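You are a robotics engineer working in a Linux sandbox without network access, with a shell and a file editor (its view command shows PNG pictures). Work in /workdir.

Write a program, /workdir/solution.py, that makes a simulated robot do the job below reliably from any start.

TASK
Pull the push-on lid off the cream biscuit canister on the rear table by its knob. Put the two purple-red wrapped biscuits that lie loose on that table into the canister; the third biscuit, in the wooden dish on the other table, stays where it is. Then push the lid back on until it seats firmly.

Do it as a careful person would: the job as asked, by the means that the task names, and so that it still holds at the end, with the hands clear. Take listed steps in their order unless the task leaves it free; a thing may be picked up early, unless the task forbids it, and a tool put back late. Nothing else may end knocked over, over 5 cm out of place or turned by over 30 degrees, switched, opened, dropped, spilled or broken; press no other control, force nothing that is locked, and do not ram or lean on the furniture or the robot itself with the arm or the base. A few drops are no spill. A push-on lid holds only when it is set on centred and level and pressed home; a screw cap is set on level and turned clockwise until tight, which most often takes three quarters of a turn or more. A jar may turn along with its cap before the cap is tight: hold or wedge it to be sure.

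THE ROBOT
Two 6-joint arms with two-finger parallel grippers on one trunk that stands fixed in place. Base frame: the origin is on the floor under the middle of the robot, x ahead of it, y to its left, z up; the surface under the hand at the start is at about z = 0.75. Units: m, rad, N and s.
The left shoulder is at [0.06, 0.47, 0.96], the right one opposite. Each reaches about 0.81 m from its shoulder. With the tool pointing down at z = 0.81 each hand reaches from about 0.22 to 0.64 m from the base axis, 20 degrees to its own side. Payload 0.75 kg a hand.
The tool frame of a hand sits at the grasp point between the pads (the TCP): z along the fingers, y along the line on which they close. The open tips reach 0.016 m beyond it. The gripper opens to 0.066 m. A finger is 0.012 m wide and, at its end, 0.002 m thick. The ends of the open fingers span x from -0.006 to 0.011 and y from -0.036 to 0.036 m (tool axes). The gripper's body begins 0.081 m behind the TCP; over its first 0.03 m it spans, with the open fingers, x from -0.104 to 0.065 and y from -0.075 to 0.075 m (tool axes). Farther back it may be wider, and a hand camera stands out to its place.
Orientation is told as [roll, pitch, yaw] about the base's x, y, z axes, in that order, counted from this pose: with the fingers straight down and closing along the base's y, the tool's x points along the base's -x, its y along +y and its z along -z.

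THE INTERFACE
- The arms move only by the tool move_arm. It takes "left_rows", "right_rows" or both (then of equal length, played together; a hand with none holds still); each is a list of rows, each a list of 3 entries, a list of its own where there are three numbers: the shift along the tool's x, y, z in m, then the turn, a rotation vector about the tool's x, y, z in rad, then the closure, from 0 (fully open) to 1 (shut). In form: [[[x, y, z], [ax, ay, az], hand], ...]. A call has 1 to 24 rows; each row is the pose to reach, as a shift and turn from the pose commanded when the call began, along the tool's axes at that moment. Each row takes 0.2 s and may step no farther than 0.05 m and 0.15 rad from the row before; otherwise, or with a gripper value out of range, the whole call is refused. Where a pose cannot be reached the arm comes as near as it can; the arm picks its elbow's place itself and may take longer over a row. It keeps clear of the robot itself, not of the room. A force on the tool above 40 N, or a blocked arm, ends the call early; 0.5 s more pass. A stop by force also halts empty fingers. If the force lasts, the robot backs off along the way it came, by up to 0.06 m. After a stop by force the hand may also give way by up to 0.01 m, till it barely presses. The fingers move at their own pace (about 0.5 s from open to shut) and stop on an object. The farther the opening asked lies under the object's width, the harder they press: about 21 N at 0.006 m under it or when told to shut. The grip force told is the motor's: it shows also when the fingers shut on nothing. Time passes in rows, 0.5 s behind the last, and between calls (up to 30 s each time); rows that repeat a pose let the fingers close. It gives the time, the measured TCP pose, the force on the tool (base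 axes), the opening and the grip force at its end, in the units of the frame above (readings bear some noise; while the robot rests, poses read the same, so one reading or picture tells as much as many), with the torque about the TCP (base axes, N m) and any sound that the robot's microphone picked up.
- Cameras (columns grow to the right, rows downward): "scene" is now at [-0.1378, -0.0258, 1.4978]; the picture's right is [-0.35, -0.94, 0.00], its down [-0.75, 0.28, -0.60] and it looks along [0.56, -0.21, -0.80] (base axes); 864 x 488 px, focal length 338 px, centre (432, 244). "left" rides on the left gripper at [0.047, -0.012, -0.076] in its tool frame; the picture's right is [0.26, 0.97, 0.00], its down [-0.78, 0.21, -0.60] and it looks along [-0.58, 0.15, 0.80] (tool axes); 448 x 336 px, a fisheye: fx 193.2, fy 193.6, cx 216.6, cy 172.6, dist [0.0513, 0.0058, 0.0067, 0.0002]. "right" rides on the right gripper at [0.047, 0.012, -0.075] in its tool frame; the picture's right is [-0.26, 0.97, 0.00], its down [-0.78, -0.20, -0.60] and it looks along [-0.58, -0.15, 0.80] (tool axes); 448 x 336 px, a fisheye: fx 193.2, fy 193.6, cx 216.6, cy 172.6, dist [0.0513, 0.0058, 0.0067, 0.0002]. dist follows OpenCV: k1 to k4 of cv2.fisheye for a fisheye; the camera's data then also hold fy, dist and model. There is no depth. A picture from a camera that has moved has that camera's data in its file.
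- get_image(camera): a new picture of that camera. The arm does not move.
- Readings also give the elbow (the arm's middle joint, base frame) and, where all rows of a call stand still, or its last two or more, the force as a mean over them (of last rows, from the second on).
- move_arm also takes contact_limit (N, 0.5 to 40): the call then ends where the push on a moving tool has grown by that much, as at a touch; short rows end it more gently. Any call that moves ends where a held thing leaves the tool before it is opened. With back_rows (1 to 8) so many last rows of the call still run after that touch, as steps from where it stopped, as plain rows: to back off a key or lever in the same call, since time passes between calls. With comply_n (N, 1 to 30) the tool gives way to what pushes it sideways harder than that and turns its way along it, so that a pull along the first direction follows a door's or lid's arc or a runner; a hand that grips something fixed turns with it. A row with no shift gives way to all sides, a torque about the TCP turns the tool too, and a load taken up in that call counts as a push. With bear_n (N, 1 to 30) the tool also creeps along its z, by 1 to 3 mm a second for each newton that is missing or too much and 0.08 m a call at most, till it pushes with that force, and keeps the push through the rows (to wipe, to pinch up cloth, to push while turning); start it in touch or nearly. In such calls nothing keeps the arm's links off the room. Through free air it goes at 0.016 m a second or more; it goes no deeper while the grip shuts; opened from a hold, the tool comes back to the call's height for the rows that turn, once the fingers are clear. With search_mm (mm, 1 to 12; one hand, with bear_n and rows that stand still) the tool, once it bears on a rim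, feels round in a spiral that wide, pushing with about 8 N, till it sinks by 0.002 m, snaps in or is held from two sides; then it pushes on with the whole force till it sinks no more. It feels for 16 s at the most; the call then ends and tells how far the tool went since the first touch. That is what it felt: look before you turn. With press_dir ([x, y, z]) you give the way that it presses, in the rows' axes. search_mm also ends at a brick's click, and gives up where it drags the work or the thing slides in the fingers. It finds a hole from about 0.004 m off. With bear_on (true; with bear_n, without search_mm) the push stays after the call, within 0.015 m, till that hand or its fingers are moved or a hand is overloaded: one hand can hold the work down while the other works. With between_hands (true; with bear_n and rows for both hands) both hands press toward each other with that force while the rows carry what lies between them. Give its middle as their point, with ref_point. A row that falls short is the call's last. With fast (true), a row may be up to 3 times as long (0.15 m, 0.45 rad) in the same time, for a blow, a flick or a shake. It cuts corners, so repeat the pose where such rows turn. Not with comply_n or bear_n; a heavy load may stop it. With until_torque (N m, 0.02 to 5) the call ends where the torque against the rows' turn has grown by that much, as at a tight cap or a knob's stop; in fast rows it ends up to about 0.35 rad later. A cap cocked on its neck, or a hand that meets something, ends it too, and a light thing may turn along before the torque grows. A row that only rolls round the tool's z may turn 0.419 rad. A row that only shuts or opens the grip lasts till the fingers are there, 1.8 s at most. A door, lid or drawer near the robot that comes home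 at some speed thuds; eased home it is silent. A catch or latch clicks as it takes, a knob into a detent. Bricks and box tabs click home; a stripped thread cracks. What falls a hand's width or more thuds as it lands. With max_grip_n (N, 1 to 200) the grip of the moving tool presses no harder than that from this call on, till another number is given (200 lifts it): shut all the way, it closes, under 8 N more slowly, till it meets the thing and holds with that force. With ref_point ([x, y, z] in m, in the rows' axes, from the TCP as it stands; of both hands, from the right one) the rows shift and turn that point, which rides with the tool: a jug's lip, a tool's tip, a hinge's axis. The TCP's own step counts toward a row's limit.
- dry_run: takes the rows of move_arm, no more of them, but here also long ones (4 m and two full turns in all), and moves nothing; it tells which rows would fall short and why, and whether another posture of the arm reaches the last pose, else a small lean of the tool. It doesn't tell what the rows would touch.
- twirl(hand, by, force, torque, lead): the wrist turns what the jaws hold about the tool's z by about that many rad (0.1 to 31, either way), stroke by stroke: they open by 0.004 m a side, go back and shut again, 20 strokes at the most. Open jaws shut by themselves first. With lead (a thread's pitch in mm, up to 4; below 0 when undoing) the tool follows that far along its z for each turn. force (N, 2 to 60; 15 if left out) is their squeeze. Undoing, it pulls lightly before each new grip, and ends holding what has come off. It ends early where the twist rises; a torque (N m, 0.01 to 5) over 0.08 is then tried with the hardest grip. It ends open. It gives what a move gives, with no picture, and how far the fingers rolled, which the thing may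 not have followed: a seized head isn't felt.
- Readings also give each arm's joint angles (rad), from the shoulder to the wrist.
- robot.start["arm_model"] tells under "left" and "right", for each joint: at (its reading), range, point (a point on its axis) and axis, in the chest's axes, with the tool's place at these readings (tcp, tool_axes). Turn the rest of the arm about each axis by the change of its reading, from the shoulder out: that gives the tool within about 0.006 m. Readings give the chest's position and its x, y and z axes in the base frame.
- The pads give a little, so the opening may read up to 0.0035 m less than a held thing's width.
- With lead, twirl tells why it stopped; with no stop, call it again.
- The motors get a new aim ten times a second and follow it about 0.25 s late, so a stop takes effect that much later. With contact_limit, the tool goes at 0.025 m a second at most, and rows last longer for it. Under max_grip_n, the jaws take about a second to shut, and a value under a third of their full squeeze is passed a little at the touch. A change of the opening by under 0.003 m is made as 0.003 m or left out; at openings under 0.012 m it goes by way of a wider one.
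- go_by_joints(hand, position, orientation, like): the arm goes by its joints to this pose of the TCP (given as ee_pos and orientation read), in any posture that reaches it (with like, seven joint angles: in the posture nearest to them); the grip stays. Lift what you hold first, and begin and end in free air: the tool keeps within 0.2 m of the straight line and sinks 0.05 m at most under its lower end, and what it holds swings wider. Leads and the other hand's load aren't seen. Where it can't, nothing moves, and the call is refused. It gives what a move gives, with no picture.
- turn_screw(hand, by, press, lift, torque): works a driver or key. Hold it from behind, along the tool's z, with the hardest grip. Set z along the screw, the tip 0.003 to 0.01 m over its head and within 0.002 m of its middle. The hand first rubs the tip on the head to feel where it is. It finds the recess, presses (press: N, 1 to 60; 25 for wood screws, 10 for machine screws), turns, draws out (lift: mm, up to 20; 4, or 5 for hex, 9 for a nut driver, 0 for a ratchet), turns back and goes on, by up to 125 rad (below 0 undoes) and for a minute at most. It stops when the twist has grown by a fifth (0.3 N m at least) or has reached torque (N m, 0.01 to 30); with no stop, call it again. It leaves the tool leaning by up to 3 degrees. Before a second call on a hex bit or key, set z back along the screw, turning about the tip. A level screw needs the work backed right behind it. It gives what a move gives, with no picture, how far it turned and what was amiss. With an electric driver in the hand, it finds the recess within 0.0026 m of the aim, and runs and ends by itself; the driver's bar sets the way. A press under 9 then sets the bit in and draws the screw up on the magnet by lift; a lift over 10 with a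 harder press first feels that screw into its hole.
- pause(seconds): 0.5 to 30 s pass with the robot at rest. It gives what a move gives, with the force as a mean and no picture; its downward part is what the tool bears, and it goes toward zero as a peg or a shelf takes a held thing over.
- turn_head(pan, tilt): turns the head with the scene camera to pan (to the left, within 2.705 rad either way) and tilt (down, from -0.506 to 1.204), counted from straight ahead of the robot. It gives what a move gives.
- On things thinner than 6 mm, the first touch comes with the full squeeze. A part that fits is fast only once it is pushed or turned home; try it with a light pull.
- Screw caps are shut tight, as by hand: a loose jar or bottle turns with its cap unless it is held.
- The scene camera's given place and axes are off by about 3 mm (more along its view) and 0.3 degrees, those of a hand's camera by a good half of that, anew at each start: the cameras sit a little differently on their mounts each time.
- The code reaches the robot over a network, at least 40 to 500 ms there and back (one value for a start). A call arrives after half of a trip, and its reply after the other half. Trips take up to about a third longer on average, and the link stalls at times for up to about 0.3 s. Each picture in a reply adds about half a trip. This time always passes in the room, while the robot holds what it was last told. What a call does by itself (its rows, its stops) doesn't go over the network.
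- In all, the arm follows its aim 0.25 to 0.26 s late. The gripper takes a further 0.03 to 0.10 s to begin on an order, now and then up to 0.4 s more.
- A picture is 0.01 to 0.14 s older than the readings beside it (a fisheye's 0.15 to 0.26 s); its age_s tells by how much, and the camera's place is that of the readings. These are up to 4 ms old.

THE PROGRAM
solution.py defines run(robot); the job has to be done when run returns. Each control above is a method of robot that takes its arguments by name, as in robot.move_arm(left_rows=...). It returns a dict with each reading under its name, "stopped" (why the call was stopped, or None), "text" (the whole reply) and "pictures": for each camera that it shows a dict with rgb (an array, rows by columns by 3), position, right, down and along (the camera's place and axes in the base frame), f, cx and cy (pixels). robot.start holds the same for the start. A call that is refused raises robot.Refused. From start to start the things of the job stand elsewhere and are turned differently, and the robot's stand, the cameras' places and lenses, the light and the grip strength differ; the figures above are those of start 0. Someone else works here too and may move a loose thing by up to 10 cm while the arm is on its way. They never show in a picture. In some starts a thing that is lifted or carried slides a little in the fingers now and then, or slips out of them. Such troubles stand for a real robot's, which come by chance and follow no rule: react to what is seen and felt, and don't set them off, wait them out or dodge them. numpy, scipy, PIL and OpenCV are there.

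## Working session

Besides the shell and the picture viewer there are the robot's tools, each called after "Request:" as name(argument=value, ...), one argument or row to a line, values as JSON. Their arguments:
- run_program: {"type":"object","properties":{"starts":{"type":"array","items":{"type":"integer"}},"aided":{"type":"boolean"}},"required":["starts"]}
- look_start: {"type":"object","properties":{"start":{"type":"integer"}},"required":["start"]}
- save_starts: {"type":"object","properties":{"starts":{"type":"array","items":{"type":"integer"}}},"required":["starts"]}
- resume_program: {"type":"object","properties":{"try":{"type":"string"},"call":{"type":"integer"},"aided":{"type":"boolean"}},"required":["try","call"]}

Start 0 reads:
clock: 0.0
left_ee_pos: [0.3027, 0.1842, 1.1121]
left_orientation: [0.009, 0.008, -0.002]
left_wrist_force: [0.2, 0.4, 1.3]
left_ft_torque: [0.02, 0.06, 0.01]
left_gripper_width: 0.066
left_gripper_force: 0.0
left_joint angles: [0.866, 0.079, 0.0, 1.3, 0.002, 1.775, 0.864]
left_elbow: [0.1141, 0.407, 1.254]
right_ee_pos: [0.2707, -0.1046, 1.0979]
right_orientation: [-0.009, 0.005, 0.0]
right_wrist_force: [-0.2, 0.4, 0.2]
right_ft_torque: [-0.04, 0.02, -0.01]
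right_gripper_width: 0.066
right_gripper_force: 0.0
right_joint angles: [1.047, 0.243, 0.0, 1.124, 0.002, 1.785, 1.047]
right_elbow: [0.125, -0.3569, 1.237]
chest position: [-0.0, 0.0, 0.96]
chest axes: [[1.0, 0.0, 0.0], [0.0, 1.0, 0.0], [0.0, 0.0, 1.0]]
head pan, tilt: [-0.358, 0.93]
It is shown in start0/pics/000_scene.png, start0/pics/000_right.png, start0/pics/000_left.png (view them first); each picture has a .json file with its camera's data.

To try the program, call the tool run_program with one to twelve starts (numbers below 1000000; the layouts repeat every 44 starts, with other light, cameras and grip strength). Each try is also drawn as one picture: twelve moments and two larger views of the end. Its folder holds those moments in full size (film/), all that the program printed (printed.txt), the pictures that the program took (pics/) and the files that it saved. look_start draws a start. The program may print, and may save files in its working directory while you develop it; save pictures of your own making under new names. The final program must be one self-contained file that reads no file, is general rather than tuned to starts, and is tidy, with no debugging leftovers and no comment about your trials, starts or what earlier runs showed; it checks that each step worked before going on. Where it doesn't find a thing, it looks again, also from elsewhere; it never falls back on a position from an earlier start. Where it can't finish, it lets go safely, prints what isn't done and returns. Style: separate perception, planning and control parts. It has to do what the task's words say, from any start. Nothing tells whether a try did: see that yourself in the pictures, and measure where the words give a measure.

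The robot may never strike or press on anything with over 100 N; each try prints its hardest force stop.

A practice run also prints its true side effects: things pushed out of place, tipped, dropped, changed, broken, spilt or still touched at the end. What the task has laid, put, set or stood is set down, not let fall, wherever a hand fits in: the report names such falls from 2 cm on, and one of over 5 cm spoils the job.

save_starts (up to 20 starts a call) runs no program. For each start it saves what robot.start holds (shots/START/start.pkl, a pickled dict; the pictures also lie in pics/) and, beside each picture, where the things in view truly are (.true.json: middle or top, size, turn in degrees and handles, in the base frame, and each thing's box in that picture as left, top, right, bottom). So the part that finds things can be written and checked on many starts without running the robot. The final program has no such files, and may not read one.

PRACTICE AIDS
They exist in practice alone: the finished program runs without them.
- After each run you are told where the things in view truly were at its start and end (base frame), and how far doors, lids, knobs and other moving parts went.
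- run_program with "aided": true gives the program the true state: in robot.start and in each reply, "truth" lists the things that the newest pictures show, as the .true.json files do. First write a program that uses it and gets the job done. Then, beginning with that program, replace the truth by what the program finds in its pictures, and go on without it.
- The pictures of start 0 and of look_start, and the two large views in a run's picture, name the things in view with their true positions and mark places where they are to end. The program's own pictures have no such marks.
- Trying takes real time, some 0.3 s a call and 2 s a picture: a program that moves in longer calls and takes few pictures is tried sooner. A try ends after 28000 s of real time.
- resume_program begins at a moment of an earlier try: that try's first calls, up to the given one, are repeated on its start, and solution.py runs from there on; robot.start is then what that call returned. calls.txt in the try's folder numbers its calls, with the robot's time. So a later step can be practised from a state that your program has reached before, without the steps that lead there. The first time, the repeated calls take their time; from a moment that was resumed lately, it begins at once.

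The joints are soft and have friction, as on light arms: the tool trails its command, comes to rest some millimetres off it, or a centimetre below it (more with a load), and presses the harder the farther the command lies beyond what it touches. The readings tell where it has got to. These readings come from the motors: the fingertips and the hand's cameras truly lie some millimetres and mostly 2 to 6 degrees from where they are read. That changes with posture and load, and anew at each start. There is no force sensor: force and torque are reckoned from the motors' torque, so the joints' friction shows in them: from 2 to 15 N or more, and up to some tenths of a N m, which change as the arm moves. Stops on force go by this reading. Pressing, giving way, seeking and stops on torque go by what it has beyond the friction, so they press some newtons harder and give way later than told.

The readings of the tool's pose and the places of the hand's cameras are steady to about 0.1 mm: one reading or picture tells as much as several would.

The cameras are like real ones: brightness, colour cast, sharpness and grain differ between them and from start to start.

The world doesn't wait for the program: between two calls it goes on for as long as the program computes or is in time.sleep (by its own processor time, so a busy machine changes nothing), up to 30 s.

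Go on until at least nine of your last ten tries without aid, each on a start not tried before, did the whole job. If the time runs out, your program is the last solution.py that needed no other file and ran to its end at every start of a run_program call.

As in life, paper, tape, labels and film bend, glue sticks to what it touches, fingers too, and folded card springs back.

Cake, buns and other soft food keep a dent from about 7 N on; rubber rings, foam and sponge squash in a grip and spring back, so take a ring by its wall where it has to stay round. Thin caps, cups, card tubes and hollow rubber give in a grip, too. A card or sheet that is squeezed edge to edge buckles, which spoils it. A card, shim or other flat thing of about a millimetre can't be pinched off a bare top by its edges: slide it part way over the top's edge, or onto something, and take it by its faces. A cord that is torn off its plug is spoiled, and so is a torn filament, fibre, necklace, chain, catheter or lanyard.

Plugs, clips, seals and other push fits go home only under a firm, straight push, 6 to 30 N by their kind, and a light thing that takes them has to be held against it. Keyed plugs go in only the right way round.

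```bash
cd /workdir; ls -la . start0 start0/pics; cat start0/pics/*.json; python3 -c "import cv2,scipy,numpy;print(cv2.__version__,scipy.__version__,numpy.__version__)"; nproc; free -g; pip list 2>/dev/null
```

```text
.:
total 16
drwxr-xr-x  4 agent agent 4096 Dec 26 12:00 .
drwxr-xr-x 22 root  root  4096 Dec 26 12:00 ..
drwxr-xr-x  2 agent agent 4096 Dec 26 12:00 pics
drwxr-xr-x  3 agent agent 4096 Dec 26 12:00 start0

start0:
total 12
drwxr-xr-x 3 agent agent 4096 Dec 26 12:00 .
drwxr-xr-x 4 agent agent 4096 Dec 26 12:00 ..
drwxr-xr-x 2 agent agent 4096 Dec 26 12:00 pics

start0/pics:
total 1120
drwxr-xr-x 2 agent agent   4096 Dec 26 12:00 .
drwxr-xr-x 3 agent agent   4096 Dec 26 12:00 ..
-rw-r--r-- 1 agent agent    270 Jan  1  1970 000_left.json
-rw-r--r-- 1 agent agent 244455 Jan  1  1970 000_left.png
-rw-r--r-- 1 agent agent    274 Jan  1  1970 000_right.json
-rw-r--r-- 1 agent agent 230546 Jan  1  1970 000_right.png
-rw-r--r-- 1 agent agent    198 Jan  1  1970 000_scene.json
-rw-r--r-- 1 agent agent 645175 Jan  1  1970 000_scene.png
{"position": [0.2557, 0.1708, 1.1867], "right": [-0.254, 0.9671, 0.0105], "down": [0.7811, 0.1987, 0.592], "along": [0.5705, 0.1586, -0.8058], "f": 193.2, "cx": 216.6, "cy": 172.6, "fy": 193.6, "dist": [0.0513, 0.0058, 0.0067, 0.0002], "model": "fisheye", "age_s": 0.24}{"position": [0.2242, -0.0912, 1.1724], "right": [0.256, 0.9666, -0.0101], "down": [0.7793, -0.2003, 0.5939], "along": [0.572, -0.1599, -0.8046], "f": 193.2, "cx": 216.6, "cy": 172.6, "fy": 193.6, "dist": [0.0513, 0.0058, 0.0067, 0.0002], "model": "fisheye", "age_s": 0.244}{"position": [-0.1378, -0.0258, 1.4978], "right": [-0.35, -0.9368, 0.0], "down": [-0.751, 0.2806, -0.5977], "along": [0.5599, -0.2092, -0.8017], "f": 338.4, "cx": 432.0, "cy": 244.0, "age_s": 0.117}4.12.0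 1.16.1 2.3.5
2
               total        used        free      shared  buff/cache   available
Mem:               3           0           3           0           0           3
Swap:              0           0           0
```

View /workdir/start0/pics/000_scene.png

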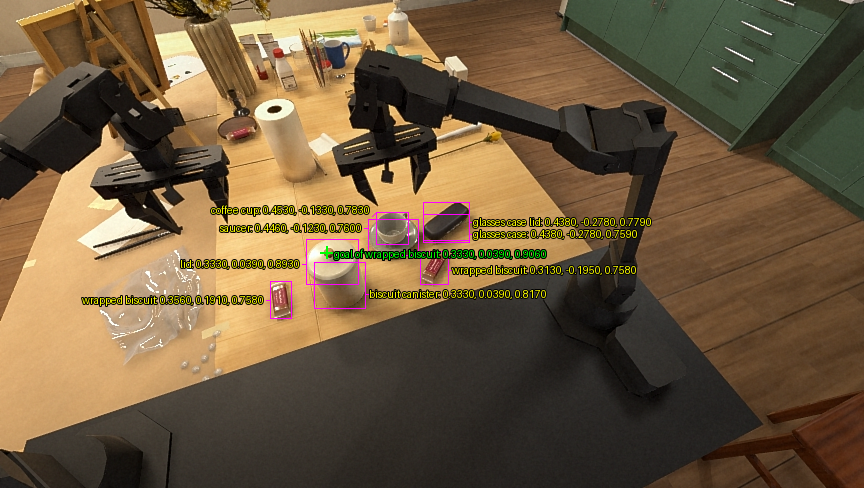

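View /workdir/start0/pics/000_right.png

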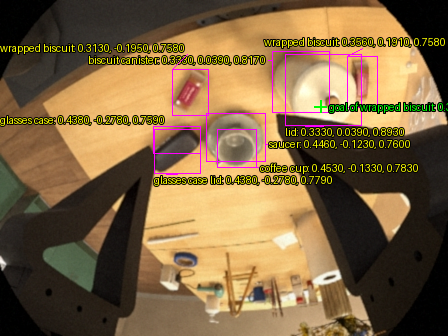

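View /workdir/start0/pics/000_left.png

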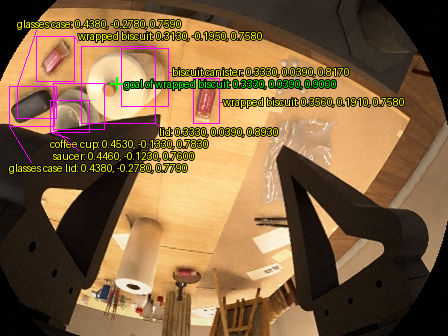

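Request:
save_starts(
  starts=[0,1,2,3,4,5,6,7,8,9,10,11,12,13,14,15,16,17,18,19],
)

```text
shots/0: start.pkl, pics/000_scene.true.json, pics/000_right.true.json, pics/000_left.true.json
shots/1: start.pkl, pics/000_scene.true.json, pics/000_right.true.json, pics/000_left.true.json
shots/2: start.pkl, pics/000_scene.true.json, pics/000_right.true.json, pics/000_left.true.json
shots/3: start.pkl, pics/000_scene.true.json, pics/000_right.true.json, pics/000_left.true.json
shots/4: start.pkl, pics/000_scene.true.json, pics/000_right.true.json, pics/000_left.true.json
shots/5: start.pkl, pics/000_scene.true.json, pics/000_right.true.json, pics/000_left.true.json
shots/6: start.pkl, pics/000_scene.true.json, pics/000_right.true.json, pics/000_left.true.json
shots/7: start.pkl, pics/000_scene.true.json, pics/000_right.true.json, pics/000_left.true.json
shots/8: start.pkl, pics/000_scene.true.json, pics/000_right.true.json, pics/000_left.true.json
shots/9: start.pkl, pics/000_scene.true.json, pics/000_right.true.json, pics/000_left.true.json
shots/10: start.pkl, pics/000_scene.true.json, pics/000_right.true.json, pics/000_left.true.json
shots/11: start.pkl, pics/000_scene.true.json, pics/000_right.true.json, pics/000_left.true.json
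shots/12: start.pkl, pics/000_scene.true.json, pics/000_right.true.json, pics/000_left.true.json
shots/13: start.pkl, pics/000_scene.true.json, pics/000_right.true.json, pics/000_left.true.json
shots/14: start.pkl, pics/000_scene.true.json, pics/000_right.true.json, pics/000_left.true.json
shots/15: start.pkl, pics/000_scene.true.json, pics/000_right.true.json, pics/000_left.true.json
shots/16: start.pkl, pics/000_scene.true.json, pics/000_right.true.json, pics/000_left.true.json
shots/17: start.pkl, pics/000_scene.true.json, pics/000_right.true.json, pics/000_left.true.json
shots/18: start.pkl, pics/000_scene.true.json, pics/000_right.true.json, pics/000_left.true.json
shots/19: start.pkl, pics/000_scene.true.json, pics/000_right.true.json, pics/000_left.true.json
```

Request:
look_start(
  start=1,
)

```text
clock: 0.0
left_ee_pos: [0.2741, 0.095, 1.0706]
left_orientation: [0.01, 0.005, 0.0]
left_wrist_force: [-0.1, -0.1, -0.3]
left_ft_torque: [0.05, 0.02, 0.03]
left_gripper_width: 0.066
left_gripper_force: 0.1
left_joint angles: [1.052, 0.267, 0.0, 1.18, 0.0, 1.707, 1.051]
left_elbow: [0.1279, 0.3511, 1.2341]
right_ee_pos: [0.272, -0.1009, 1.0704]
right_orientation: [-0.01, 0.005, 0.003]
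right_wrist_force: [0.6, -0.1, 0.0]
right_ft_torque: [-0.02, -0.02, -0.01]
right_gripper_width: 0.066
right_gripper_force: 0.1
right_joint angles: [1.049, 0.243, 0.0, 1.218, 0.0, 1.693, 1.045]
right_elbow: [0.1248, -0.357, 1.2369]
chest position: [-0.0001, -0.0, 0.96]
chest axes: [[1.0, 0.0004, 0.0], [-0.0004, 1.0, 0.0], [0.0, 0.0, 1.0]]
head pan, tilt: [0.175, 0.962]
pictures: runs/002_start1/pics/000_scene.png, runs/002_start1/pics/000_right.png, runs/002_start1/pics/000_left.png
```

Request:
save_starts(
  starts=[20,21,22,23,24,25,26,27,28,29,30,31],
)

```text
shots/20: start.pkl, pics/000_scene.true.json, pics/000_right.true.json, pics/000_left.true.json
shots/21: start.pkl, pics/000_scene.true.json, pics/000_right.true.json, pics/000_left.true.json
shots/22: start.pkl, pics/000_scene.true.json, pics/000_right.true.json, pics/000_left.true.json
shots/23: start.pkl, pics/000_scene.true.json, pics/000_right.true.json, pics/000_left.true.json
shots/24: start.pkl, pics/000_scene.true.json, pics/000_right.true.json, pics/000_left.true.json
shots/25: start.pkl, pics/000_scene.true.json, pics/000_right.true.json, pics/000_left.true.json
shots/26: start.pkl, pics/000_scene.true.json, pics/000_right.true.json, pics/000_left.true.json
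shots/27: start.pkl, pics/000_scene.true.json, pics/000_right.true.json, pics/000_left.true.json
shots/28: start.pkl, pics/000_scene.true.json, pics/000_right.true.json, pics/000_left.true.json
shots/29: start.pkl, pics/000_scene.true.json, pics/000_right.true.json, pics/000_left.true.json
shots/30: start.pkl, pics/000_scene.true.json, pics/000_right.true.json, pics/000_left.true.json
shots/31: start.pkl, pics/000_scene.true.json, pics/000_right.true.json, pics/000_left.true.json
```

```bash
cd /workdir; ls shots/0 shots/0/pics; cat shots/0/pics/000_scene.true.json; python3 -c "
import pickle
d=pickle.load(open('shots/0/start.pkl','rb'))
for k,v in d.items():
    if k=='pictures':
        for c,p in v.items(): print(c,{a:(b if a!='rgb' else b.shape) for a,b in p.items()})
    else: print(k,repr(v))
"
```

```text
shots/0:
pics
start.pkl

shots/0/pics:
000_left.json
000_left.png
000_left.true.json
000_right.json
000_right.png
000_right.true.json
000_scene.json
000_scene.png
000_scene.true.json
{"time_s": 0.0, "things": [{"name": "biscuit canister", "centre": [0.333, 0.039, 0.817], "size": [0.106, 0.106, 0.135], "yaw": 61.0, "tilt": 0, "foot_top_z": [0.75, 0.885], "box": [314, 262, 365, 308]}, {"name": "wrapped biscuit", "centre": [0.313, -0.195, 0.758], "size": [0.094, 0.034, 0.016], "yaw": -47.0, "tilt": 0, "foot_top_z": [0.75, 0.766], "box": [420, 251, 448, 284]}, {"name": "wrapped biscuit", "centre": [0.356, 0.191, 0.758], "size": [0.094, 0.034, 0.016], "yaw": -179.0, "tilt": 0, "foot_top_z": [0.75, 0.766], "box": [270, 281, 291, 318]}, {"name": "lid", "centre": [0.333, 0.039, 0.893], "size": [0.112, 0.112, 0.044], "yaw": 61.0, "tilt": 0, "foot_top_z": [0.871, 0.915], "handles": [[0.333, 0.039, 0.91]], "box": [306, 239, 358, 284]}, {"name": "coffee cup", "centre": [0.453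, -0.133, 0.783], "size": [0.108, 0.082, 0.057], "yaw": -55.0, "tilt": 0, "foot_top_z": [0.755, 0.812], "box": [376, 212, 408, 244]}, {"name": "saucer", "centre": [0.446, -0.123, 0.76], "size": [0.136, 0.133, 0.021], "yaw": 90.0, "tilt": 0, "foot_top_z": [0.75, 0.771], "box": [368, 219, 418, 255]}, {"name": "glasses case lid", "centre": [0.438, -0.278, 0.779], "handles": [[0.464, -0.266, 0.774]], "moves": "turns", "axis": [0.41, -0.91, 0.0], "pivot": [0.409, -0.291, 0.768], "now": -0.0, "shut_open": [0.0, 95.0], "box": [423, 202, 469, 240]}, {"name": "glasses case", "centre": [0.438, -0.278, 0.759], "size": [0.15, 0.06, 0.018], "yaw": 114.0, "tilt": 0, "foot_top_z": [0.75, 0.768], "box": [423, 214, 469, 242]}]}stopped None
text 'clock: 0.0\nleft_ee_pos: [0.3027, 0.1842, 1.1121]\nleft_orientation: [0.009, 0.008, -0.002]\nleft_wrist_force: [0.2, 0.4, 1.3]\nleft_ft_torque: [0.02, 0.06, 0.01]\nleft_gripper_width: 0.066\nleft_gripper_force: 0.0\nleft_joint angles: [0.866, 0.079, 0.0, 1.3, 0.002, 1.775, 0.864]\nleft_elbow: [0.1141, 0.407, 1.254]\nright_ee_pos: [0.2707, -0.1046, 1.0979]\nright_orientation: [-0.009, 0.005, 0.0]\nright_wrist_force: [-0.2, 0.4, 0.2]\nright_ft_torque: [-0.04, 0.02, -0.01]\nright_gripper_width: 0.066\nright_gripper_force: 0.0\nright_joint angles: [1.047, 0.243, 0.0, 1.124, 0.002, 1.785, 1.047]\nright_elbow: [0.125, -0.3569, 1.237]\nchest position: [-0.0, 0.0, 0.96]\nchest axes: [[1.0, 0.0, 0.0], [0.0, 1.0, 0.0], [0.0, 0.0, 1.0]]\nhead pan, tilt: [-0.358, 0.93]'
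clock 0.0
left_ee_pos [0.3027, 0.1842, 1.1121]
left_orientation [0.009, 0.008, -0.002]
left_wrist_force [0.2, 0.4, 1.3]
left_ft_torque [0.02, 0.06, 0.01]
left_gripper_width 0.066
left_gripper_force 0.0
left_joint angles [0.866, 0.079, 0.0, 1.3, 0.002, 1.775, 0.864]
left_elbow [0.1141, 0.407, 1.254]
right_ee_pos [0.2707, -0.1046, 1.0979]
right_orientation [-0.009, 0.005, 0.0]
right_wrist_force [-0.2, 0.4, 0.2]
right_ft_torque [-0.04, 0.02, -0.01]
right_gripper_width 0.066
right_gripper_force 0.0
right_joint angles [1.047, 0.243, 0.0, 1.124, 0.002, 1.785, 1.047]
right_elbow [0.125, -0.3569, 1.237]
chest position [-0.0, 0.0, 0.96]
chest axes [[1.0, 0.0, 0.0], [0.0, 1.0, 0.0], [0.0, 0.0, 1.0]]
head pan, tilt [-0.358, 0.93]
scene {'position': array([-0.1378, -0.0258,  1.4978]), 'right': array([-0.35  , -0.9368,  0.    ]), 'down': array([-0.751 ,  0.2806, -0.5977]), 'along': array([ 0.5599, -0.2092, -0.8017]), 'f': 338.4, 'cx': 432.0, 'cy': 244.0, 'age_s': 0.117, 'rgb': (488, 864, 3)}
right {'position': array([ 0.2242, -0.0912,  1.1724]), 'right': array([ 0.256 ,  0.9666, -0.0101]), 'down': array([ 0.7793, -0.2003,  0.5939]), 'along': array([ 0.572 , -0.1599, -0.8046]), 'f': 193.2, 'cx': 216.6, 'cy': 172.6, 'fy': 193.6, 'dist': array([0.0513, 0.0058, 0.0067, 0.0002]), 'model': 'fisheye', 'age_s': 0.244, 'rgb': (336, 448, 3)}
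left {'position': array([0.2557, 0.1708, 1.1867]), 'right': array([-0.254 ,  0.9671,  0.0105]), 'down': array([0.7811, 0.1987, 0.592 ]), 'along': array([ 0.5705,  0.1586, -0.8058]), 'f': 193.2, 'cx': 216.6, 'cy': 172.6, 'fy': 193.6, 'dist': array([0.0513, 0.0058, 0.0067, 0.0002]), 'model': 'fisheye', 'age_s': 0.24, 'rgb': (336, 448, 3)}
arm_model {'left': {'at': [0.86638, 0.07854, 0.0, 1.29957, 0.00157, 1.77535, 0.86446], 'range': [[-3.05433, 3.05433], [-1.81514, 1.22173], [0.0, 0.0], [0.03491, 3.10669], [-3.05433, 3.05433], [-1.8326, 2.19911], [-3.05433, 3.05433]], 'point': [[0.06, 0.47, -0.0481], [0.06, 0.47, 0.0], [0.06, 0.47, 0.0], [0.1137, 0.4068, 0.2944], [0.2408, 0.2573, 0.3327], [0.3044, 0.1825, 0.3519], [0.3035, 0.1833, 0.2471]], 'axis': [[0.0, 0.0, -1.0], [0.762, 0.6476, 0.0], [0.0, 0.0, 0.0], [0.762, 0.6476, 0.0], [-0.6356, 0.7478, -0.1915], [0.7621, 0.6474, -0.0015], [0.0088, -0.0081, 0.9999]], 'slides': [False, False, False, False, False, False, False], 'tcp': [0.3027, 0.1841, 0.1521], 'tool_axes': [[-1.0, 0.0013, 0.008], [0.0014, 1.0, 0.0081], [-0.008, 0.0081, -0.9999]]}, 'right': {'at': [1.04772, 0.24347, 0.0, 1.12329, 0.00122, 1.786, 1.0465], 'range': [[-3.05433, 3.05433], [-1.81514, 1.22173], [0.0, 0.0], [0.03491, 3.10669], [-3.05433, 3.05433], [-1.8326, 2.19911], [-3.05433, 3.05433]], 'point': [[0.06, -0.47, -0.048], [0.06, -0.47, 0.0], [0.06, -0.47, 0.0], [0.125, -0.3573, 0.2768], [0.2228, -0.1876, 0.3173], [0.2718, -0.1028, 0.3376], [0.2711, -0.1037, 0.2328]], 'axis': [[0.0, 0.0, 1.0], [-0.8663, 0.4995, 0.0], [0.0, 0.0, 0.0], [-0.8663, 0.4995, 0.0], [0.4892, 0.8483, 0.2026], [-0.8664, 0.4993, 0.0011], [-0.0066, -0.0091, -0.9999]], 'slides': [False, False, False, False, False, False, False], 'tcp': [0.2705, -0.1046, 0.1378], 'tool_axes': [[-1.0, -0.0006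, 0.0058], [-0.0007, 1.0, -0.0091], [-0.0058, -0.0091, -0.9999]]}}
```

View /workdir/runs/002_start1/pics/000_scene.png

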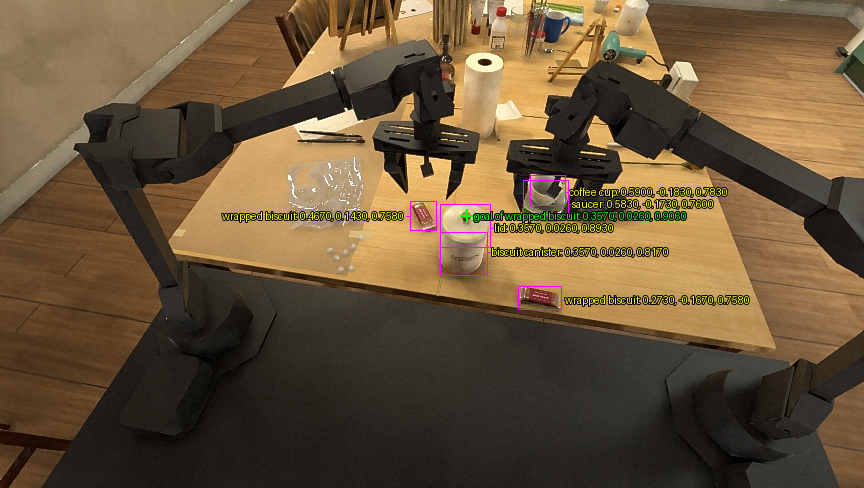

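```bash
cd /workdir; cat > tab.py <<'E'
import json,pickle,numpy as np
for s in range(32):
    th={}
    for c in ['scene','left','right']:
        for t in json.load(open(f'shots/{s}/pics/000_{c}.true.json'))['things']:
            th[(t['name'],tuple(t['centre']))]=t
    d=pickle.load(open(f'shots/{s}/start.pkl','rb'))
    print(s,'L',d['left_ee_pos'],'R',d['right_ee_pos'],d['head pan, tilt'],d['pictures']['scene']['position'],d['pictures']['scene']['f'],d['pictures']['left']['f'])
    for k,t in sorted(th.items()):
        if 'case lid' in t['name']: continue
        print('    ',t['name'],t['centre'],t.get('size'),t.get('yaw'),t.get('foot_top_z'),t.get('handles',''))
E
python3 tab.py
```

```text
0 L [0.3027, 0.1842, 1.1121] R [0.2707, -0.1046, 1.0979] [-0.358, 0.93] [-0.1378 -0.0258  1.4978] 338.4 193.2
     biscuit canister [0.333, 0.039, 0.817] [0.106, 0.106, 0.135] 61.0 [0.75, 0.885] 
     coffee cup [0.453, -0.133, 0.783] [0.108, 0.082, 0.057] -55.0 [0.755, 0.812] 
     glasses case [0.438, -0.278, 0.759] [0.15, 0.06, 0.018] 114.0 [0.75, 0.768] 
     lid [0.333, 0.039, 0.893] [0.112, 0.112, 0.044] 61.0 [0.871, 0.915] [[0.333, 0.039, 0.91]]
     saucer [0.446, -0.123, 0.76] [0.136, 0.133, 0.021] 90.0 [0.75, 0.771] 
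     wrapped biscuit [0.313, -0.195, 0.758] [0.094, 0.034, 0.016] -47.0 [0.75, 0.766] 
     wrapped biscuit [0.356, 0.191, 0.758] [0.094, 0.034, 0.016] -179.0 [0.75, 0.766] 
1 L [0.2741, 0.095, 1.0706] R [0.272, -0.1009, 1.0704] [0.175, 0.962] [-0.1361  0.0124  1.4955] 352.7 193.2
     biscuit canister [0.357, 0.026, 0.817] [0.106, 0.106, 0.135] -76.0 [0.75, 0.885] 
     coffee cup [0.59, -0.183, 0.783] [0.108, 0.082, 0.057] -55.0 [0.755, 0.812] 
     lid [0.357, 0.026, 0.893] [0.112, 0.112, 0.044] -76.0 [0.871, 0.915] [[0.357, 0.026, 0.91]]
     saucer [0.583, -0.173, 0.76] [0.136, 0.133, 0.021] 90.0 [0.75, 0.771] 
     wrapped biscuit [0.273, -0.167, 0.758] [0.094, 0.034, 0.016] 87.0 [0.75, 0.766] 
     wrapped biscuit [0.467, 0.143, 0.758] [0.094, 0.034, 0.016] 33.0 [0.75, 0.766] 
2 L [0.2796, 0.0781, 1.0955] R [0.3051, -0.1798, 1.1278] [-0.038, 1.061] [-0.1413 -0.0025  1.4886] 306.5 193.2
     biscuit canister [0.432, -0.034, 0.817] [0.106, 0.106, 0.135] 93.0 [0.75, 0.885] 
     coffee cup [0.59, -0.183, 0.783] [0.108, 0.082, 0.057] -55.0 [0.755, 0.812] 
     lid [0.432, -0.034, 0.893] [0.112, 0.112, 0.044] 93.0 [0.871, 0.915] [[0.432, -0.034, 0.91]]
     wrapped biscuit [0.359, 0.114, 0.758] [0.094, 0.034, 0.016] 167.0 [0.75, 0.766] 
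     wrapped biscuit [0.375, -0.182, 0.758] [0.094, 0.034, 0.016] 40.0 [0.75, 0.766] 
3 L [0.2607, 0.1281, 1.096] R [0.2792, -0.0775, 1.0701] [-0.166, 0.846] [-0.1297 -0.013   1.5041] 350.4 193.2
     biscuit canister [0.553, 0.015, 0.817] [0.106, 0.106, 0.135] -113.0 [0.75, 0.885] 
     lid [0.553, 0.015, 0.893] [0.112, 0.112, 0.044] -113.0 [0.871, 0.915] [[0.553, 0.015, 0.91]]
     wrapped biscuit [0.338, -0.137, 0.758] [0.094, 0.034, 0.016] 63.0 [0.75, 0.766] 
     wrapped biscuit [0.454, 0.219, 0.758] [0.094, 0.034, 0.016] 20.0 [0.75, 0.766] 
4 L [0.2666, 0.1144, 1.071] R [0.3158, -0.1611, 1.0716] [-0.218, 0.74] [-0.1256 -0.0179  1.5128] 382.6 193.2
     biscuit canister [0.553, 0.009, 0.817] [0.106, 0.106, 0.135] -119.0 [0.75, 0.885] 
     coffee cup [0.648, -0.191, 0.783] [0.108, 0.082, 0.057] -55.0 [0.755, 0.812] 
     lid [0.553, 0.009, 0.893] [0.112, 0.112, 0.044] -119.0 [0.871, 0.915] [[0.553, 0.009, 0.91]]
     wrapped biscuit [0.438, -0.112, 0.758] [0.094, 0.034, 0.016] 153.0 [0.75, 0.766] 
     wrapped biscuit [0.485, 0.126, 0.758] [0.094, 0.034, 0.016] -173.0 [0.75, 0.766] 
5 L [0.3202, 0.2703, 1.1047] R [0.3957, -0.4709, 1.0364] [-0.044, 0.979] [-0.1361 -0.0031  1.4942] 341.2 193.2
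     biscuit canister [0.531, 0.191, 0.817] [0.106, 0.106, 0.135] 132.0 [0.75, 0.885] 
     lid [0.531, 0.191, 0.893] [0.112, 0.112, 0.044] 132.0 [0.871, 0.915] [[0.531, 0.191, 0.91]]
     silk tulip [0.745, -0.413, 0.762] [0.292, 0.035, 0.033] -88.0 [0.736, 0.787] 
     wrapped biscuit [0.392, -0.045, 0.758] [0.094, 0.034, 0.016] 65.0 [0.75, 0.766] 
     wrapped biscuit [0.454, 0.365, 0.758] [0.094, 0.034, 0.016] -30.0 [0.75, 0.766] 
6 L [0.3097, 0.2811, 1.1258] R [0.2862, -0.047, 1.0697] [0.407, 0.995] [-0.1427  0.0277  1.4931] 346.2 193.2
     biscuit canister [0.428, 0.155, 0.817] [0.106, 0.106, 0.135] -175.0 [0.75, 0.885] 
     lid [0.428, 0.155, 0.893] [0.112, 0.112, 0.044] -175.0 [0.871, 0.915] [[0.428, 0.155, 0.91]]
     wrapped biscuit [0.369, -0.053, 0.758] [0.094, 0.034, 0.016] 54.0 [0.75, 0.766] 
     wrapped biscuit [0.608, 0.282, 0.758] [0.094, 0.034, 0.016] -31.0 [0.75, 0.766] 
7 L [0.2637, 0.1202, 1.0711] R [0.2643, -0.1193, 1.0709] [0.396, 0.773] [-0.1315  0.0316  1.51  ] 325.1 193.2
     biscuit canister [0.431, 0.036, 0.817] [0.106, 0.106, 0.135] -60.0 [0.75, 0.885] 
     lid [0.431, 0.036, 0.893] [0.112, 0.112, 0.044] -60.0 [0.871, 0.915] [[0.431, 0.036, 0.91]]
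     wrapped biscuit [0.353, -0.133, 0.758] [0.094, 0.034, 0.016] 118.0 [0.75, 0.766] 
     wrapped biscuit [0.353, 0.173, 0.758] [0.094, 0.034, 0.016] 156.0 [0.75, 0.766] 
8 L [0.3015, 0.2906, 1.1204] R [0.2884, -0.0273, 1.0701] [0.155, 1.068] [-0.1426  0.0101  1.4882] 291.2 193.2
     biscuit canister [0.379, 0.121, 0.817] [0.106, 0.106, 0.135] -121.0 [0.75, 0.885] 
     coffee cup [0.454, -0.083, 0.783] [0.108, 0.082, 0.057] -55.0 [0.755, 0.812] 
     glasses case [0.439, -0.228, 0.759] [0.15, 0.06, 0.018] 114.0 [0.75, 0.768] 
     lid [0.379, 0.121, 0.893] [0.112, 0.112, 0.044] -121.0 [0.871, 0.915] [[0.379, 0.121, 0.91]]
     saucer [0.447, -0.073, 0.76] [0.136, 0.133, 0.021] 90.0 [0.75, 0.771] 
     wrapped biscuit [0.344, -0.116, 0.758] [0.094, 0.034, 0.016] -81.0 [0.75, 0.766] 
     wrapped biscuit [0.387, 0.291, 0.758] [0.094, 0.034, 0.016] 135.0 [0.75, 0.766] 
9 L [0.2847, 0.0573, 1.0698] R [0.3034, -0.1829, 1.0717] [-0.134, 0.726] [-0.1239 -0.0113  1.5139] 382.8 193.2
     biscuit canister [0.541, -0.133, 0.817] [0.106, 0.106, 0.135] -164.0 [0.75, 0.885] 
     coffee cup [0.598, -0.291, 0.783] [0.108, 0.082, 0.057] -55.0 [0.755, 0.812] 
     lid [0.541, -0.133, 0.893] [0.112, 0.112, 0.044] -164.0 [0.871, 0.915] [[0.541, -0.133, 0.91]]
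     saucer [0.591, -0.281, 0.76] [0.136, 0.133, 0.021] 90.0 [0.75, 0.771] 
     wrapped biscuit [0.407, -0.156, 0.758] [0.094, 0.034, 0.016] 98.0 [0.75, 0.766] 
     wrapped biscuit [0.521, 0.066, 0.758] [0.094, 0.034, 0.016] 53.0 [0.75, 0.766] 
10 L [0.2753, 0.4142, 1.1831] R [0.3958, -0.4707, 1.0362] [0.304, 0.894] [-0.1346  0.0227  1.5005] 305.2 193.2
     biscuit canister [0.457, 0.255, 0.817] [0.106, 0.106, 0.135] -69.0 [0.75, 0.885] 
     lid [0.457, 0.255, 0.893] [0.112, 0.112, 0.044] -69.0 [0.871, 0.915] [[0.457, 0.255, 0.91]]
     silk tulip [0.745, -0.413, 0.762] [0.292, 0.035, 0.033] -88.0 [0.736, 0.787] 
     wrapped biscuit [0.374, 0.027, 0.758] [0.094, 0.034, 0.016] -73.0 [0.75, 0.766] 
     wrapped biscuit [0.4, 0.379, 0.758] [0.094, 0.034, 0.016] 30.0 [0.75, 0.766] 
11 L [0.2686, 0.1095, 1.071] R [0.2741, -0.095, 1.0711] [0.101, 0.901] [-0.1318  0.0076  1.5   ] 338.9 193.2
     biscuit canister [0.474, 0.036, 0.817] [0.106, 0.106, 0.135] -109.0 [0.75, 0.885] 
     coffee cup [0.613, -0.133, 0.783] [0.108, 0.082, 0.057] -55.0 [0.755, 0.812] 
     lid [0.474, 0.036, 0.893] [0.112, 0.112, 0.044] -109.0 [0.871, 0.915] [[0.474, 0.036, 0.91]]
     wrapped biscuit [0.425, -0.201, 0.758] [0.094, 0.034, 0.016] -66.0 [0.75, 0.766] 
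     wrapped biscuit [0.495, 0.201, 0.758] [0.094, 0.034, 0.016] 107.0 [0.75, 0.766] 
12 L [0.2841, 0.0607, 1.0694] R [0.3072, -0.1765, 1.0723] [0.031, 0.911] [-0.1322  0.0023  1.4991] 362.0 193.2
     biscuit canister [0.621, -0.115, 0.817] [0.106, 0.106, 0.135] -179.0 [0.75, 0.885] 
     lid [0.621, -0.115, 0.893] [0.112, 0.112, 0.044] -179.0 [0.871, 0.915] [[0.621, -0.115, 0.91]]
     wrapped biscuit [0.454, -0.284, 0.758] [0.094, 0.034, 0.016] -11.0 [0.75, 0.766] 
     wrapped biscuit [0.593, 0.098, 0.758] [0.094, 0.034, 0.016] 139.0 [0.75, 0.766] 
13 L [0.3139, 0.1639, 1.0927] R [0.2765, -0.0875, 1.0701] [0.326, 1.117] [-0.1483  0.0198  1.4851] 324.9 193.2
     biscuit canister [0.413, 0.005, 0.817] [0.106, 0.106, 0.135] -120.0 [0.75, 0.885] 
     coffee cup [0.491, -0.183, 0.783] [0.108, 0.082, 0.057] -55.0 [0.755, 0.812] 
     glasses case [0.475, -0.328, 0.759] [0.15, 0.06, 0.018] 114.0 [0.75, 0.768] 
     lid [0.413, 0.005, 0.893] [0.112, 0.112, 0.044] -120.0 [0.871, 0.915] [[0.413, 0.005, 0.91]]
     saucer [0.484, -0.173, 0.76] [0.136, 0.133, 0.021] 90.0 [0.75, 0.771] 
     wrapped biscuit [0.291, -0.175, 0.758] [0.094, 0.034, 0.016] 100.0 [0.75, 0.766] 
     wrapped biscuit [0.375, 0.164, 0.758] [0.094, 0.034, 0.016] 98.0 [0.75, 0.766] 
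14 L [0.3969, 0.4706, 1.1314] R [0.3048, -0.2876, 1.1352] [-0.152, 0.838] [-0.129  -0.0119  1.5049] 377.6 193.2
     biscuit canister [0.551, -0.176, 0.817] [0.106, 0.106, 0.135] 172.0 [0.75, 0.885] 
     lid [0.551, -0.176, 0.893] [0.112, 0.112, 0.044] 172.0 [0.871, 0.915] [[0.551, -0.176, 0.91]]
     plastic wrapping film [0.558, 0.43, 0.754] None None None 
     wrapped biscuit [0.435, -0.017, 0.758] [0.094, 0.034, 0.016] 179.0 [0.75, 0.766] 
     wrapped biscuit [0.465, -0.298, 0.758] [0.094, 0.034, 0.016] 92.0 [0.75, 0.766] 
15 L [0.2707, 0.1041, 1.0708] R [0.2729, -0.0971, 1.071] [-0.264, 0.888] [-0.1335 -0.0199  1.5009] 388.6 193.2
     biscuit canister [0.47, 0.006, 0.817] [0.106, 0.106, 0.135] 57.0 [0.75, 0.885] 
     lid [0.47, 0.006, 0.893] [0.112, 0.112, 0.044] 57.0 [0.871, 0.915] [[0.47, 0.006, 0.91]]
     wrapped biscuit [0.35, 0.147, 0.758] [0.094, 0.034, 0.016] -163.0 [0.75, 0.766] 
     wrapped biscuit [0.41, -0.15, 0.758] [0.094, 0.034, 0.016] 96.0 [0.75, 0.766] 
16 L [0.3899, 0.2999, 1.0715] R [0.3958, -0.4707, 1.0363] [0.019, 0.843] [-0.1285  0.0016  1.5045] 362.2 193.2
     biscuit canister [0.528, 0.164, 0.817] [0.106, 0.106, 0.135] 11.0 [0.75, 0.885] 
     lid [0.528, 0.164, 0.893] [0.112, 0.112, 0.044] 11.0 [0.871, 0.915] [[0.528, 0.164, 0.91]]
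     plastic wrapping film [0.508, 0.48, 0.754] None None None 
     wrapped biscuit [0.345, 0.255, 0.758] [0.094, 0.034, 0.016] -42.0 [0.75, 0.766] 
     wrapped biscuit [0.467, 0.063, 0.758] [0.094, 0.034, 0.016] -177.0 [0.75, 0.766] 
17 L [0.265, 0.118, 1.0713] R [0.2732, -0.0975, 1.0707] [0.192, 1.025] [-0.1401  0.0129  1.4911] 295.1 193.2
     biscuit canister [0.573, 0.008, 0.817] [0.106, 0.106, 0.135] 18.0 [0.75, 0.885] 
     lid [0.573, 0.008, 0.893] [0.112, 0.112, 0.044] 18.0 [0.871, 0.915] [[0.573, 0.008, 0.91]]
     wrapped biscuit [0.422, -0.157, 0.758] [0.094, 0.034, 0.016] -164.0 [0.75, 0.766] 
     wrapped biscuit [0.64, 0.189, 0.758] [0.094, 0.034, 0.016] -122.0 [0.75, 0.766] 
18 L [0.2844, 0.0579, 1.0706] R [0.4214, -0.3562, 1.072] [0.072, 0.754] [-0.1245  0.0059  1.5116] 297.4 193.2
     biscuit canister [0.507, -0.122, 0.817] [0.106, 0.106, 0.135] -93.0 [0.75, 0.885] 
     coffee cup [0.648, -0.289, 0.783] [0.108, 0.082, 0.057] -55.0 [0.755, 0.812] 
     glasses case [0.633, -0.434, 0.759] [0.15, 0.06, 0.018] 114.0 [0.75, 0.768] 
     lid [0.507, -0.122, 0.893] [0.112, 0.112, 0.044] -93.0 [0.871, 0.915] [[0.507, -0.122, 0.91]]
     saucer [0.641, -0.279, 0.76] [0.136, 0.133, 0.021] 90.0 [0.75, 0.771] 
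     wrapped biscuit [0.36, -0.186, 0.758] [0.094, 0.034, 0.016] 12.0 [0.75, 0.766] 
     wrapped biscuit [0.575, -0.008, 0.758] [0.094, 0.034, 0.016] 173.0 [0.75, 0.766] 
19 L [0.2687, 0.1106, 1.0714] R [0.3174, -0.1574, 1.0718] [0.234, 0.918] [-0.1346  0.0172  1.4987] 299.1 193.2
     biscuit canister [0.551, -0.011, 0.817] [0.106, 0.106, 0.135] 142.0 [0.75, 0.885] 
     coffee cup [0.609, -0.183, 0.783] [0.108, 0.082, 0.057] -55.0 [0.755, 0.812] 
     glasses case [0.593, -0.328, 0.759] [0.15, 0.06, 0.018] 114.0 [0.75, 0.768] 
     lid [0.551, -0.011, 0.893] [0.112, 0.112, 0.044] 142.0 [0.871, 0.915] [[0.551, -0.011, 0.91]]
     saucer [0.602, -0.173, 0.76] [0.136, 0.133, 0.021] 90.0 [0.75, 0.771] 
     wrapped biscuit [0.475, 0.13, 0.758] [0.094, 0.034, 0.016] 8.0 [0.75, 0.766] 
     wrapped biscuit [0.48, -0.186, 0.758] [0.094, 0.034, 0.016] 120.0 [0.75, 0.766] 
20 L [0.2876, 0.0388, 1.07] R [0.309, -0.1736, 1.1139] [0.279, 0.826] [-0.1307  0.0219  1.5057] 335.6 193.2
     biscuit canister [0.485, -0.094, 0.817] [0.106, 0.106, 0.135] -116.0 [0.75, 0.885] 
     lid [0.485, -0.094, 0.893] [0.112, 0.112, 0.044] -116.0 [0.871, 0.915] [[0.485, -0.094, 0.91]]
     wrapped biscuit [0.414, -0.232, 0.758] [0.094, 0.034, 0.016] 150.0 [0.75, 0.766] 
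     wrapped biscuit [0.474, 0.05, 0.758] [0.094, 0.034, 0.016] 10.0 [0.75, 0.766] 
21 L [0.2795, 0.0774, 1.1015] R [0.3116, -0.1684, 1.0715] [-0.389, 0.963] [-0.1405 -0.0273  1.4953] 305.8 193.2
     biscuit canister [0.52, -0.052, 0.817] [0.106, 0.106, 0.135] -37.0 [0.75, 0.885] 
     lid [0.52, -0.052, 0.893] [0.112, 0.112, 0.044] -37.0 [0.871, 0.915] [[0.52, -0.052, 0.91]]
     wrapped biscuit [0.393, -0.176, 0.758] [0.094, 0.034, 0.016] 174.0 [0.75, 0.766] 
     wrapped biscuit [0.503, 0.15, 0.758] [0.094, 0.034, 0.016] 172.0 [0.75, 0.766] 
22 L [0.2808, 0.0742, 1.0929] R [0.304, -0.182, 1.1311] [-0.127, 0.976] [-0.1364 -0.009   1.4946] 306.6 193.2
     biscuit canister [0.333, -0.033, 0.817] [0.106, 0.106, 0.135] 81.0 [0.75, 0.885] 
     lid [0.333, -0.033, 0.893] [0.112, 0.112, 0.044] 81.0 [0.871, 0.915] [[0.333, -0.033, 0.91]]
     wrapped biscuit [0.299, -0.299, 0.758] [0.094, 0.034, 0.016] 49.0 [0.75, 0.766] 
     wrapped biscuit [0.491, 0.002, 0.758] [0.094, 0.034, 0.016] 27.0 [0.75, 0.766] 
23 L [0.352, 0.2266, 1.0715] R [0.2825, -0.0657, 1.0703] [0.058, 0.686] [-0.1216  0.0049  1.5173] 299.6 193.2
     biscuit canister [0.496, 0.072, 0.817] [0.106, 0.106, 0.135] 102.0 [0.75, 0.885] 
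     lid [0.496, 0.072, 0.893] [0.112, 0.112, 0.044] 102.0 [0.871, 0.915] [[0.496, 0.072, 0.91]]
     plastic wrapping film [0.458, 0.48, 0.754] None None None 
     wrapped biscuit [0.389, -0.13, 0.758] [0.094, 0.034, 0.016] -102.0 [0.75, 0.766] 
     wrapped biscuit [0.546, 0.22, 0.758] [0.094, 0.034, 0.016] -174.0 [0.75, 0.766] 
24 L [0.273, 0.099, 1.0706] R [0.2665, -0.115, 1.0709] [-0.131, 0.75] [-0.1249 -0.0109  1.5119] 303.3 193.2
     biscuit canister [0.478, -0.007, 0.817] [0.106, 0.106, 0.135] 178.0 [0.75, 0.885] 
     lid [0.478, -0.007, 0.893] [0.112, 0.112, 0.044] 178.0 [0.871, 0.915] [[0.478, -0.007, 0.91]]
     wrapped biscuit [0.322, -0.084, 0.758] [0.094, 0.034, 0.016] 77.0 [0.75, 0.766] 
     wrapped biscuit [0.426, 0.147, 0.758] [0.094, 0.034, 0.016] 130.0 [0.75, 0.766] 
25 L [0.2802, 0.076, 1.0702] R [0.3998, -0.2844, 1.0715] [0.173, 0.806] [-0.1278  0.0139  1.5074] 331.9 193.2
     biscuit canister [0.499, -0.046, 0.817] [0.106, 0.106, 0.135] -82.0 [0.75, 0.885] 
     coffee cup [0.598, -0.241, 0.783] [0.108, 0.082, 0.057] -55.0 [0.755, 0.812] 
     glasses case [0.583, -0.385, 0.759] [0.15, 0.06, 0.018] 114.0 [0.75, 0.768] 
     lid [0.499, -0.046, 0.893] [0.112, 0.112, 0.044] -82.0 [0.871, 0.915] [[0.499, -0.046, 0.91]]
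     saucer [0.591, -0.231, 0.76] [0.136, 0.133, 0.021] 90.0 [0.75, 0.771] 
     wrapped biscuit [0.291, -0.203, 0.758] [0.094, 0.034, 0.016] 120.0 [0.75, 0.766] 
     wrapped biscuit [0.321, 0.086, 0.758] [0.094, 0.034, 0.016] -53.0 [0.75, 0.766] 
26 L [0.2598, 0.1289, 1.1215] R [0.2629, -0.1228, 1.1099] [0.279, 0.909] [-0.1349  0.0207  1.4994] 369.0 193.2
     biscuit canister [0.55, -0.023, 0.817] [0.106, 0.106, 0.135] -157.0 [0.75, 0.885] 
     lid [0.55, -0.023, 0.893] [0.112, 0.112, 0.044] -157.0 [0.871, 0.915] [[0.55, -0.023, 0.91]]
     wrapped biscuit [0.409, -0.15, 0.758] [0.094, 0.034, 0.016] 95.0 [0.75, 0.766] 
     wrapped biscuit [0.534, 0.119, 0.758] [0.094, 0.034, 0.016] 74.0 [0.75, 0.766] 
27 L [0.2772, 0.0847, 1.0706] R [0.3024, -0.1848, 1.1183] [0.147, 1.04] [-0.1406  0.0098  1.49  ] 343.0 193.2
     biscuit canister [0.374, -0.014, 0.817] [0.106, 0.106, 0.135] -2.0 [0.75, 0.885] 
     lid [0.374, -0.014, 0.893] [0.112, 0.112, 0.044] -2.0 [0.871, 0.915] [[0.374, -0.014, 0.91]]
     wrapped biscuit [0.329, -0.214, 0.758] [0.094, 0.034, 0.016] -155.0 [0.75, 0.766] 
     wrapped biscuit [0.384, 0.105, 0.758] [0.094, 0.034, 0.016] 105.0 [0.75, 0.766] 
28 L [0.2994, 0.1898, 1.1235] R [0.2836, -0.0597, 1.0696] [0.342, 0.785] [-0.1304  0.0273  1.509 ] 321.5 193.2
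     biscuit canister [0.472, 0.099, 0.817] [0.106, 0.106, 0.135] -76.0 [0.75, 0.885] 
     lid [0.472, 0.099, 0.893] [0.112, 0.112, 0.044] -76.0 [0.871, 0.915] [[0.472, 0.099, 0.91]]
     wrapped biscuit [0.447, -0.166, 0.758] [0.094, 0.034, 0.016] -174.0 [0.75, 0.766] 
     wrapped biscuit [0.517, 0.211, 0.758] [0.094, 0.034, 0.016] 177.0 [0.75, 0.766] 
29 L [0.3154, 0.161, 1.0956] R [0.2771, -0.0847, 1.0703] [0.307, 0.717] [-0.1267  0.0254  1.5147] 296.3 193.2
     biscuit canister [0.564, 0.091, 0.817] [0.106, 0.106, 0.135] -172.0 [0.75, 0.885] 
     lid [0.564, 0.091, 0.893] [0.112, 0.112, 0.044] -172.0 [0.871, 0.915] [[0.564, 0.091, 0.91]]
     wrapped biscuit [0.493, -0.089, 0.758] [0.094, 0.034, 0.016] -21.0 [0.75, 0.766] 
     wrapped biscuit [0.605, 0.243, 0.758] [0.094, 0.034, 0.016] 104.0 [0.75, 0.766] 
30 L [0.3112, 0.1699, 1.0967] R [0.2778, -0.0826, 1.0709] [0.038, 0.864] [-0.1296  0.0029  1.5028] 292.4 193.2
     biscuit canister [0.509, 0.073, 0.817] [0.106, 0.106, 0.135] -179.0 [0.75, 0.885] 
     lid [0.509, 0.073, 0.893] [0.112, 0.112, 0.044] -179.0 [0.871, 0.915] [[0.509, 0.073, 0.91]]
     wrapped biscuit [0.345, 0.218, 0.758] [0.094, 0.034, 0.016] -19.0 [0.75, 0.766] 
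     wrapped biscuit [0.478, -0.174, 0.758] [0.094, 0.034, 0.016] 28.0 [0.75, 0.766] 
31 L [0.2688, 0.1109, 1.0995] R [0.2814, -0.073, 1.0712] [-0.087, 0.869] [-0.1301 -0.0068  1.5024] 404.0 193.2
     biscuit canister [0.483, 0.051, 0.817] [0.106, 0.106, 0.135] 19.0 [0.75, 0.885] 
     lid [0.483, 0.051, 0.893] [0.112, 0.112, 0.044] 19.0 [0.871, 0.915] [[0.483, 0.051, 0.91]]
     wrapped biscuit [0.388, -0.171, 0.758] [0.094, 0.034, 0.016] 142.0 [0.75, 0.766] 
     wrapped biscuit [0.488, 0.188, 0.758] [0.094, 0.034, 0.016] 86.0 [0.75, 0.766] 
```

```bash
cd /workdir; cat > mont.py <<'E'
import pickle,numpy as np,cv2,sys
for k in range(4):
    ims=[]
    for s in range(k*8,k*8+8):
        d=pickle.load(open(f'shots/{s}/start.pkl','rb'))
        im=d['pictures']['scene']['rgb'][:,:,::-1].copy()
        cv2.putText(im,str(s),(10,470),0,1,(0,255,255),2)
        ims.append(im)
    cv2.imwrite(f'pics/m{k}.png',np.vstack([np.hstack(ims[i:i+2]) for i in range(0,8,2)]))
E
python3 mont.py
```

```text
(no output)
```

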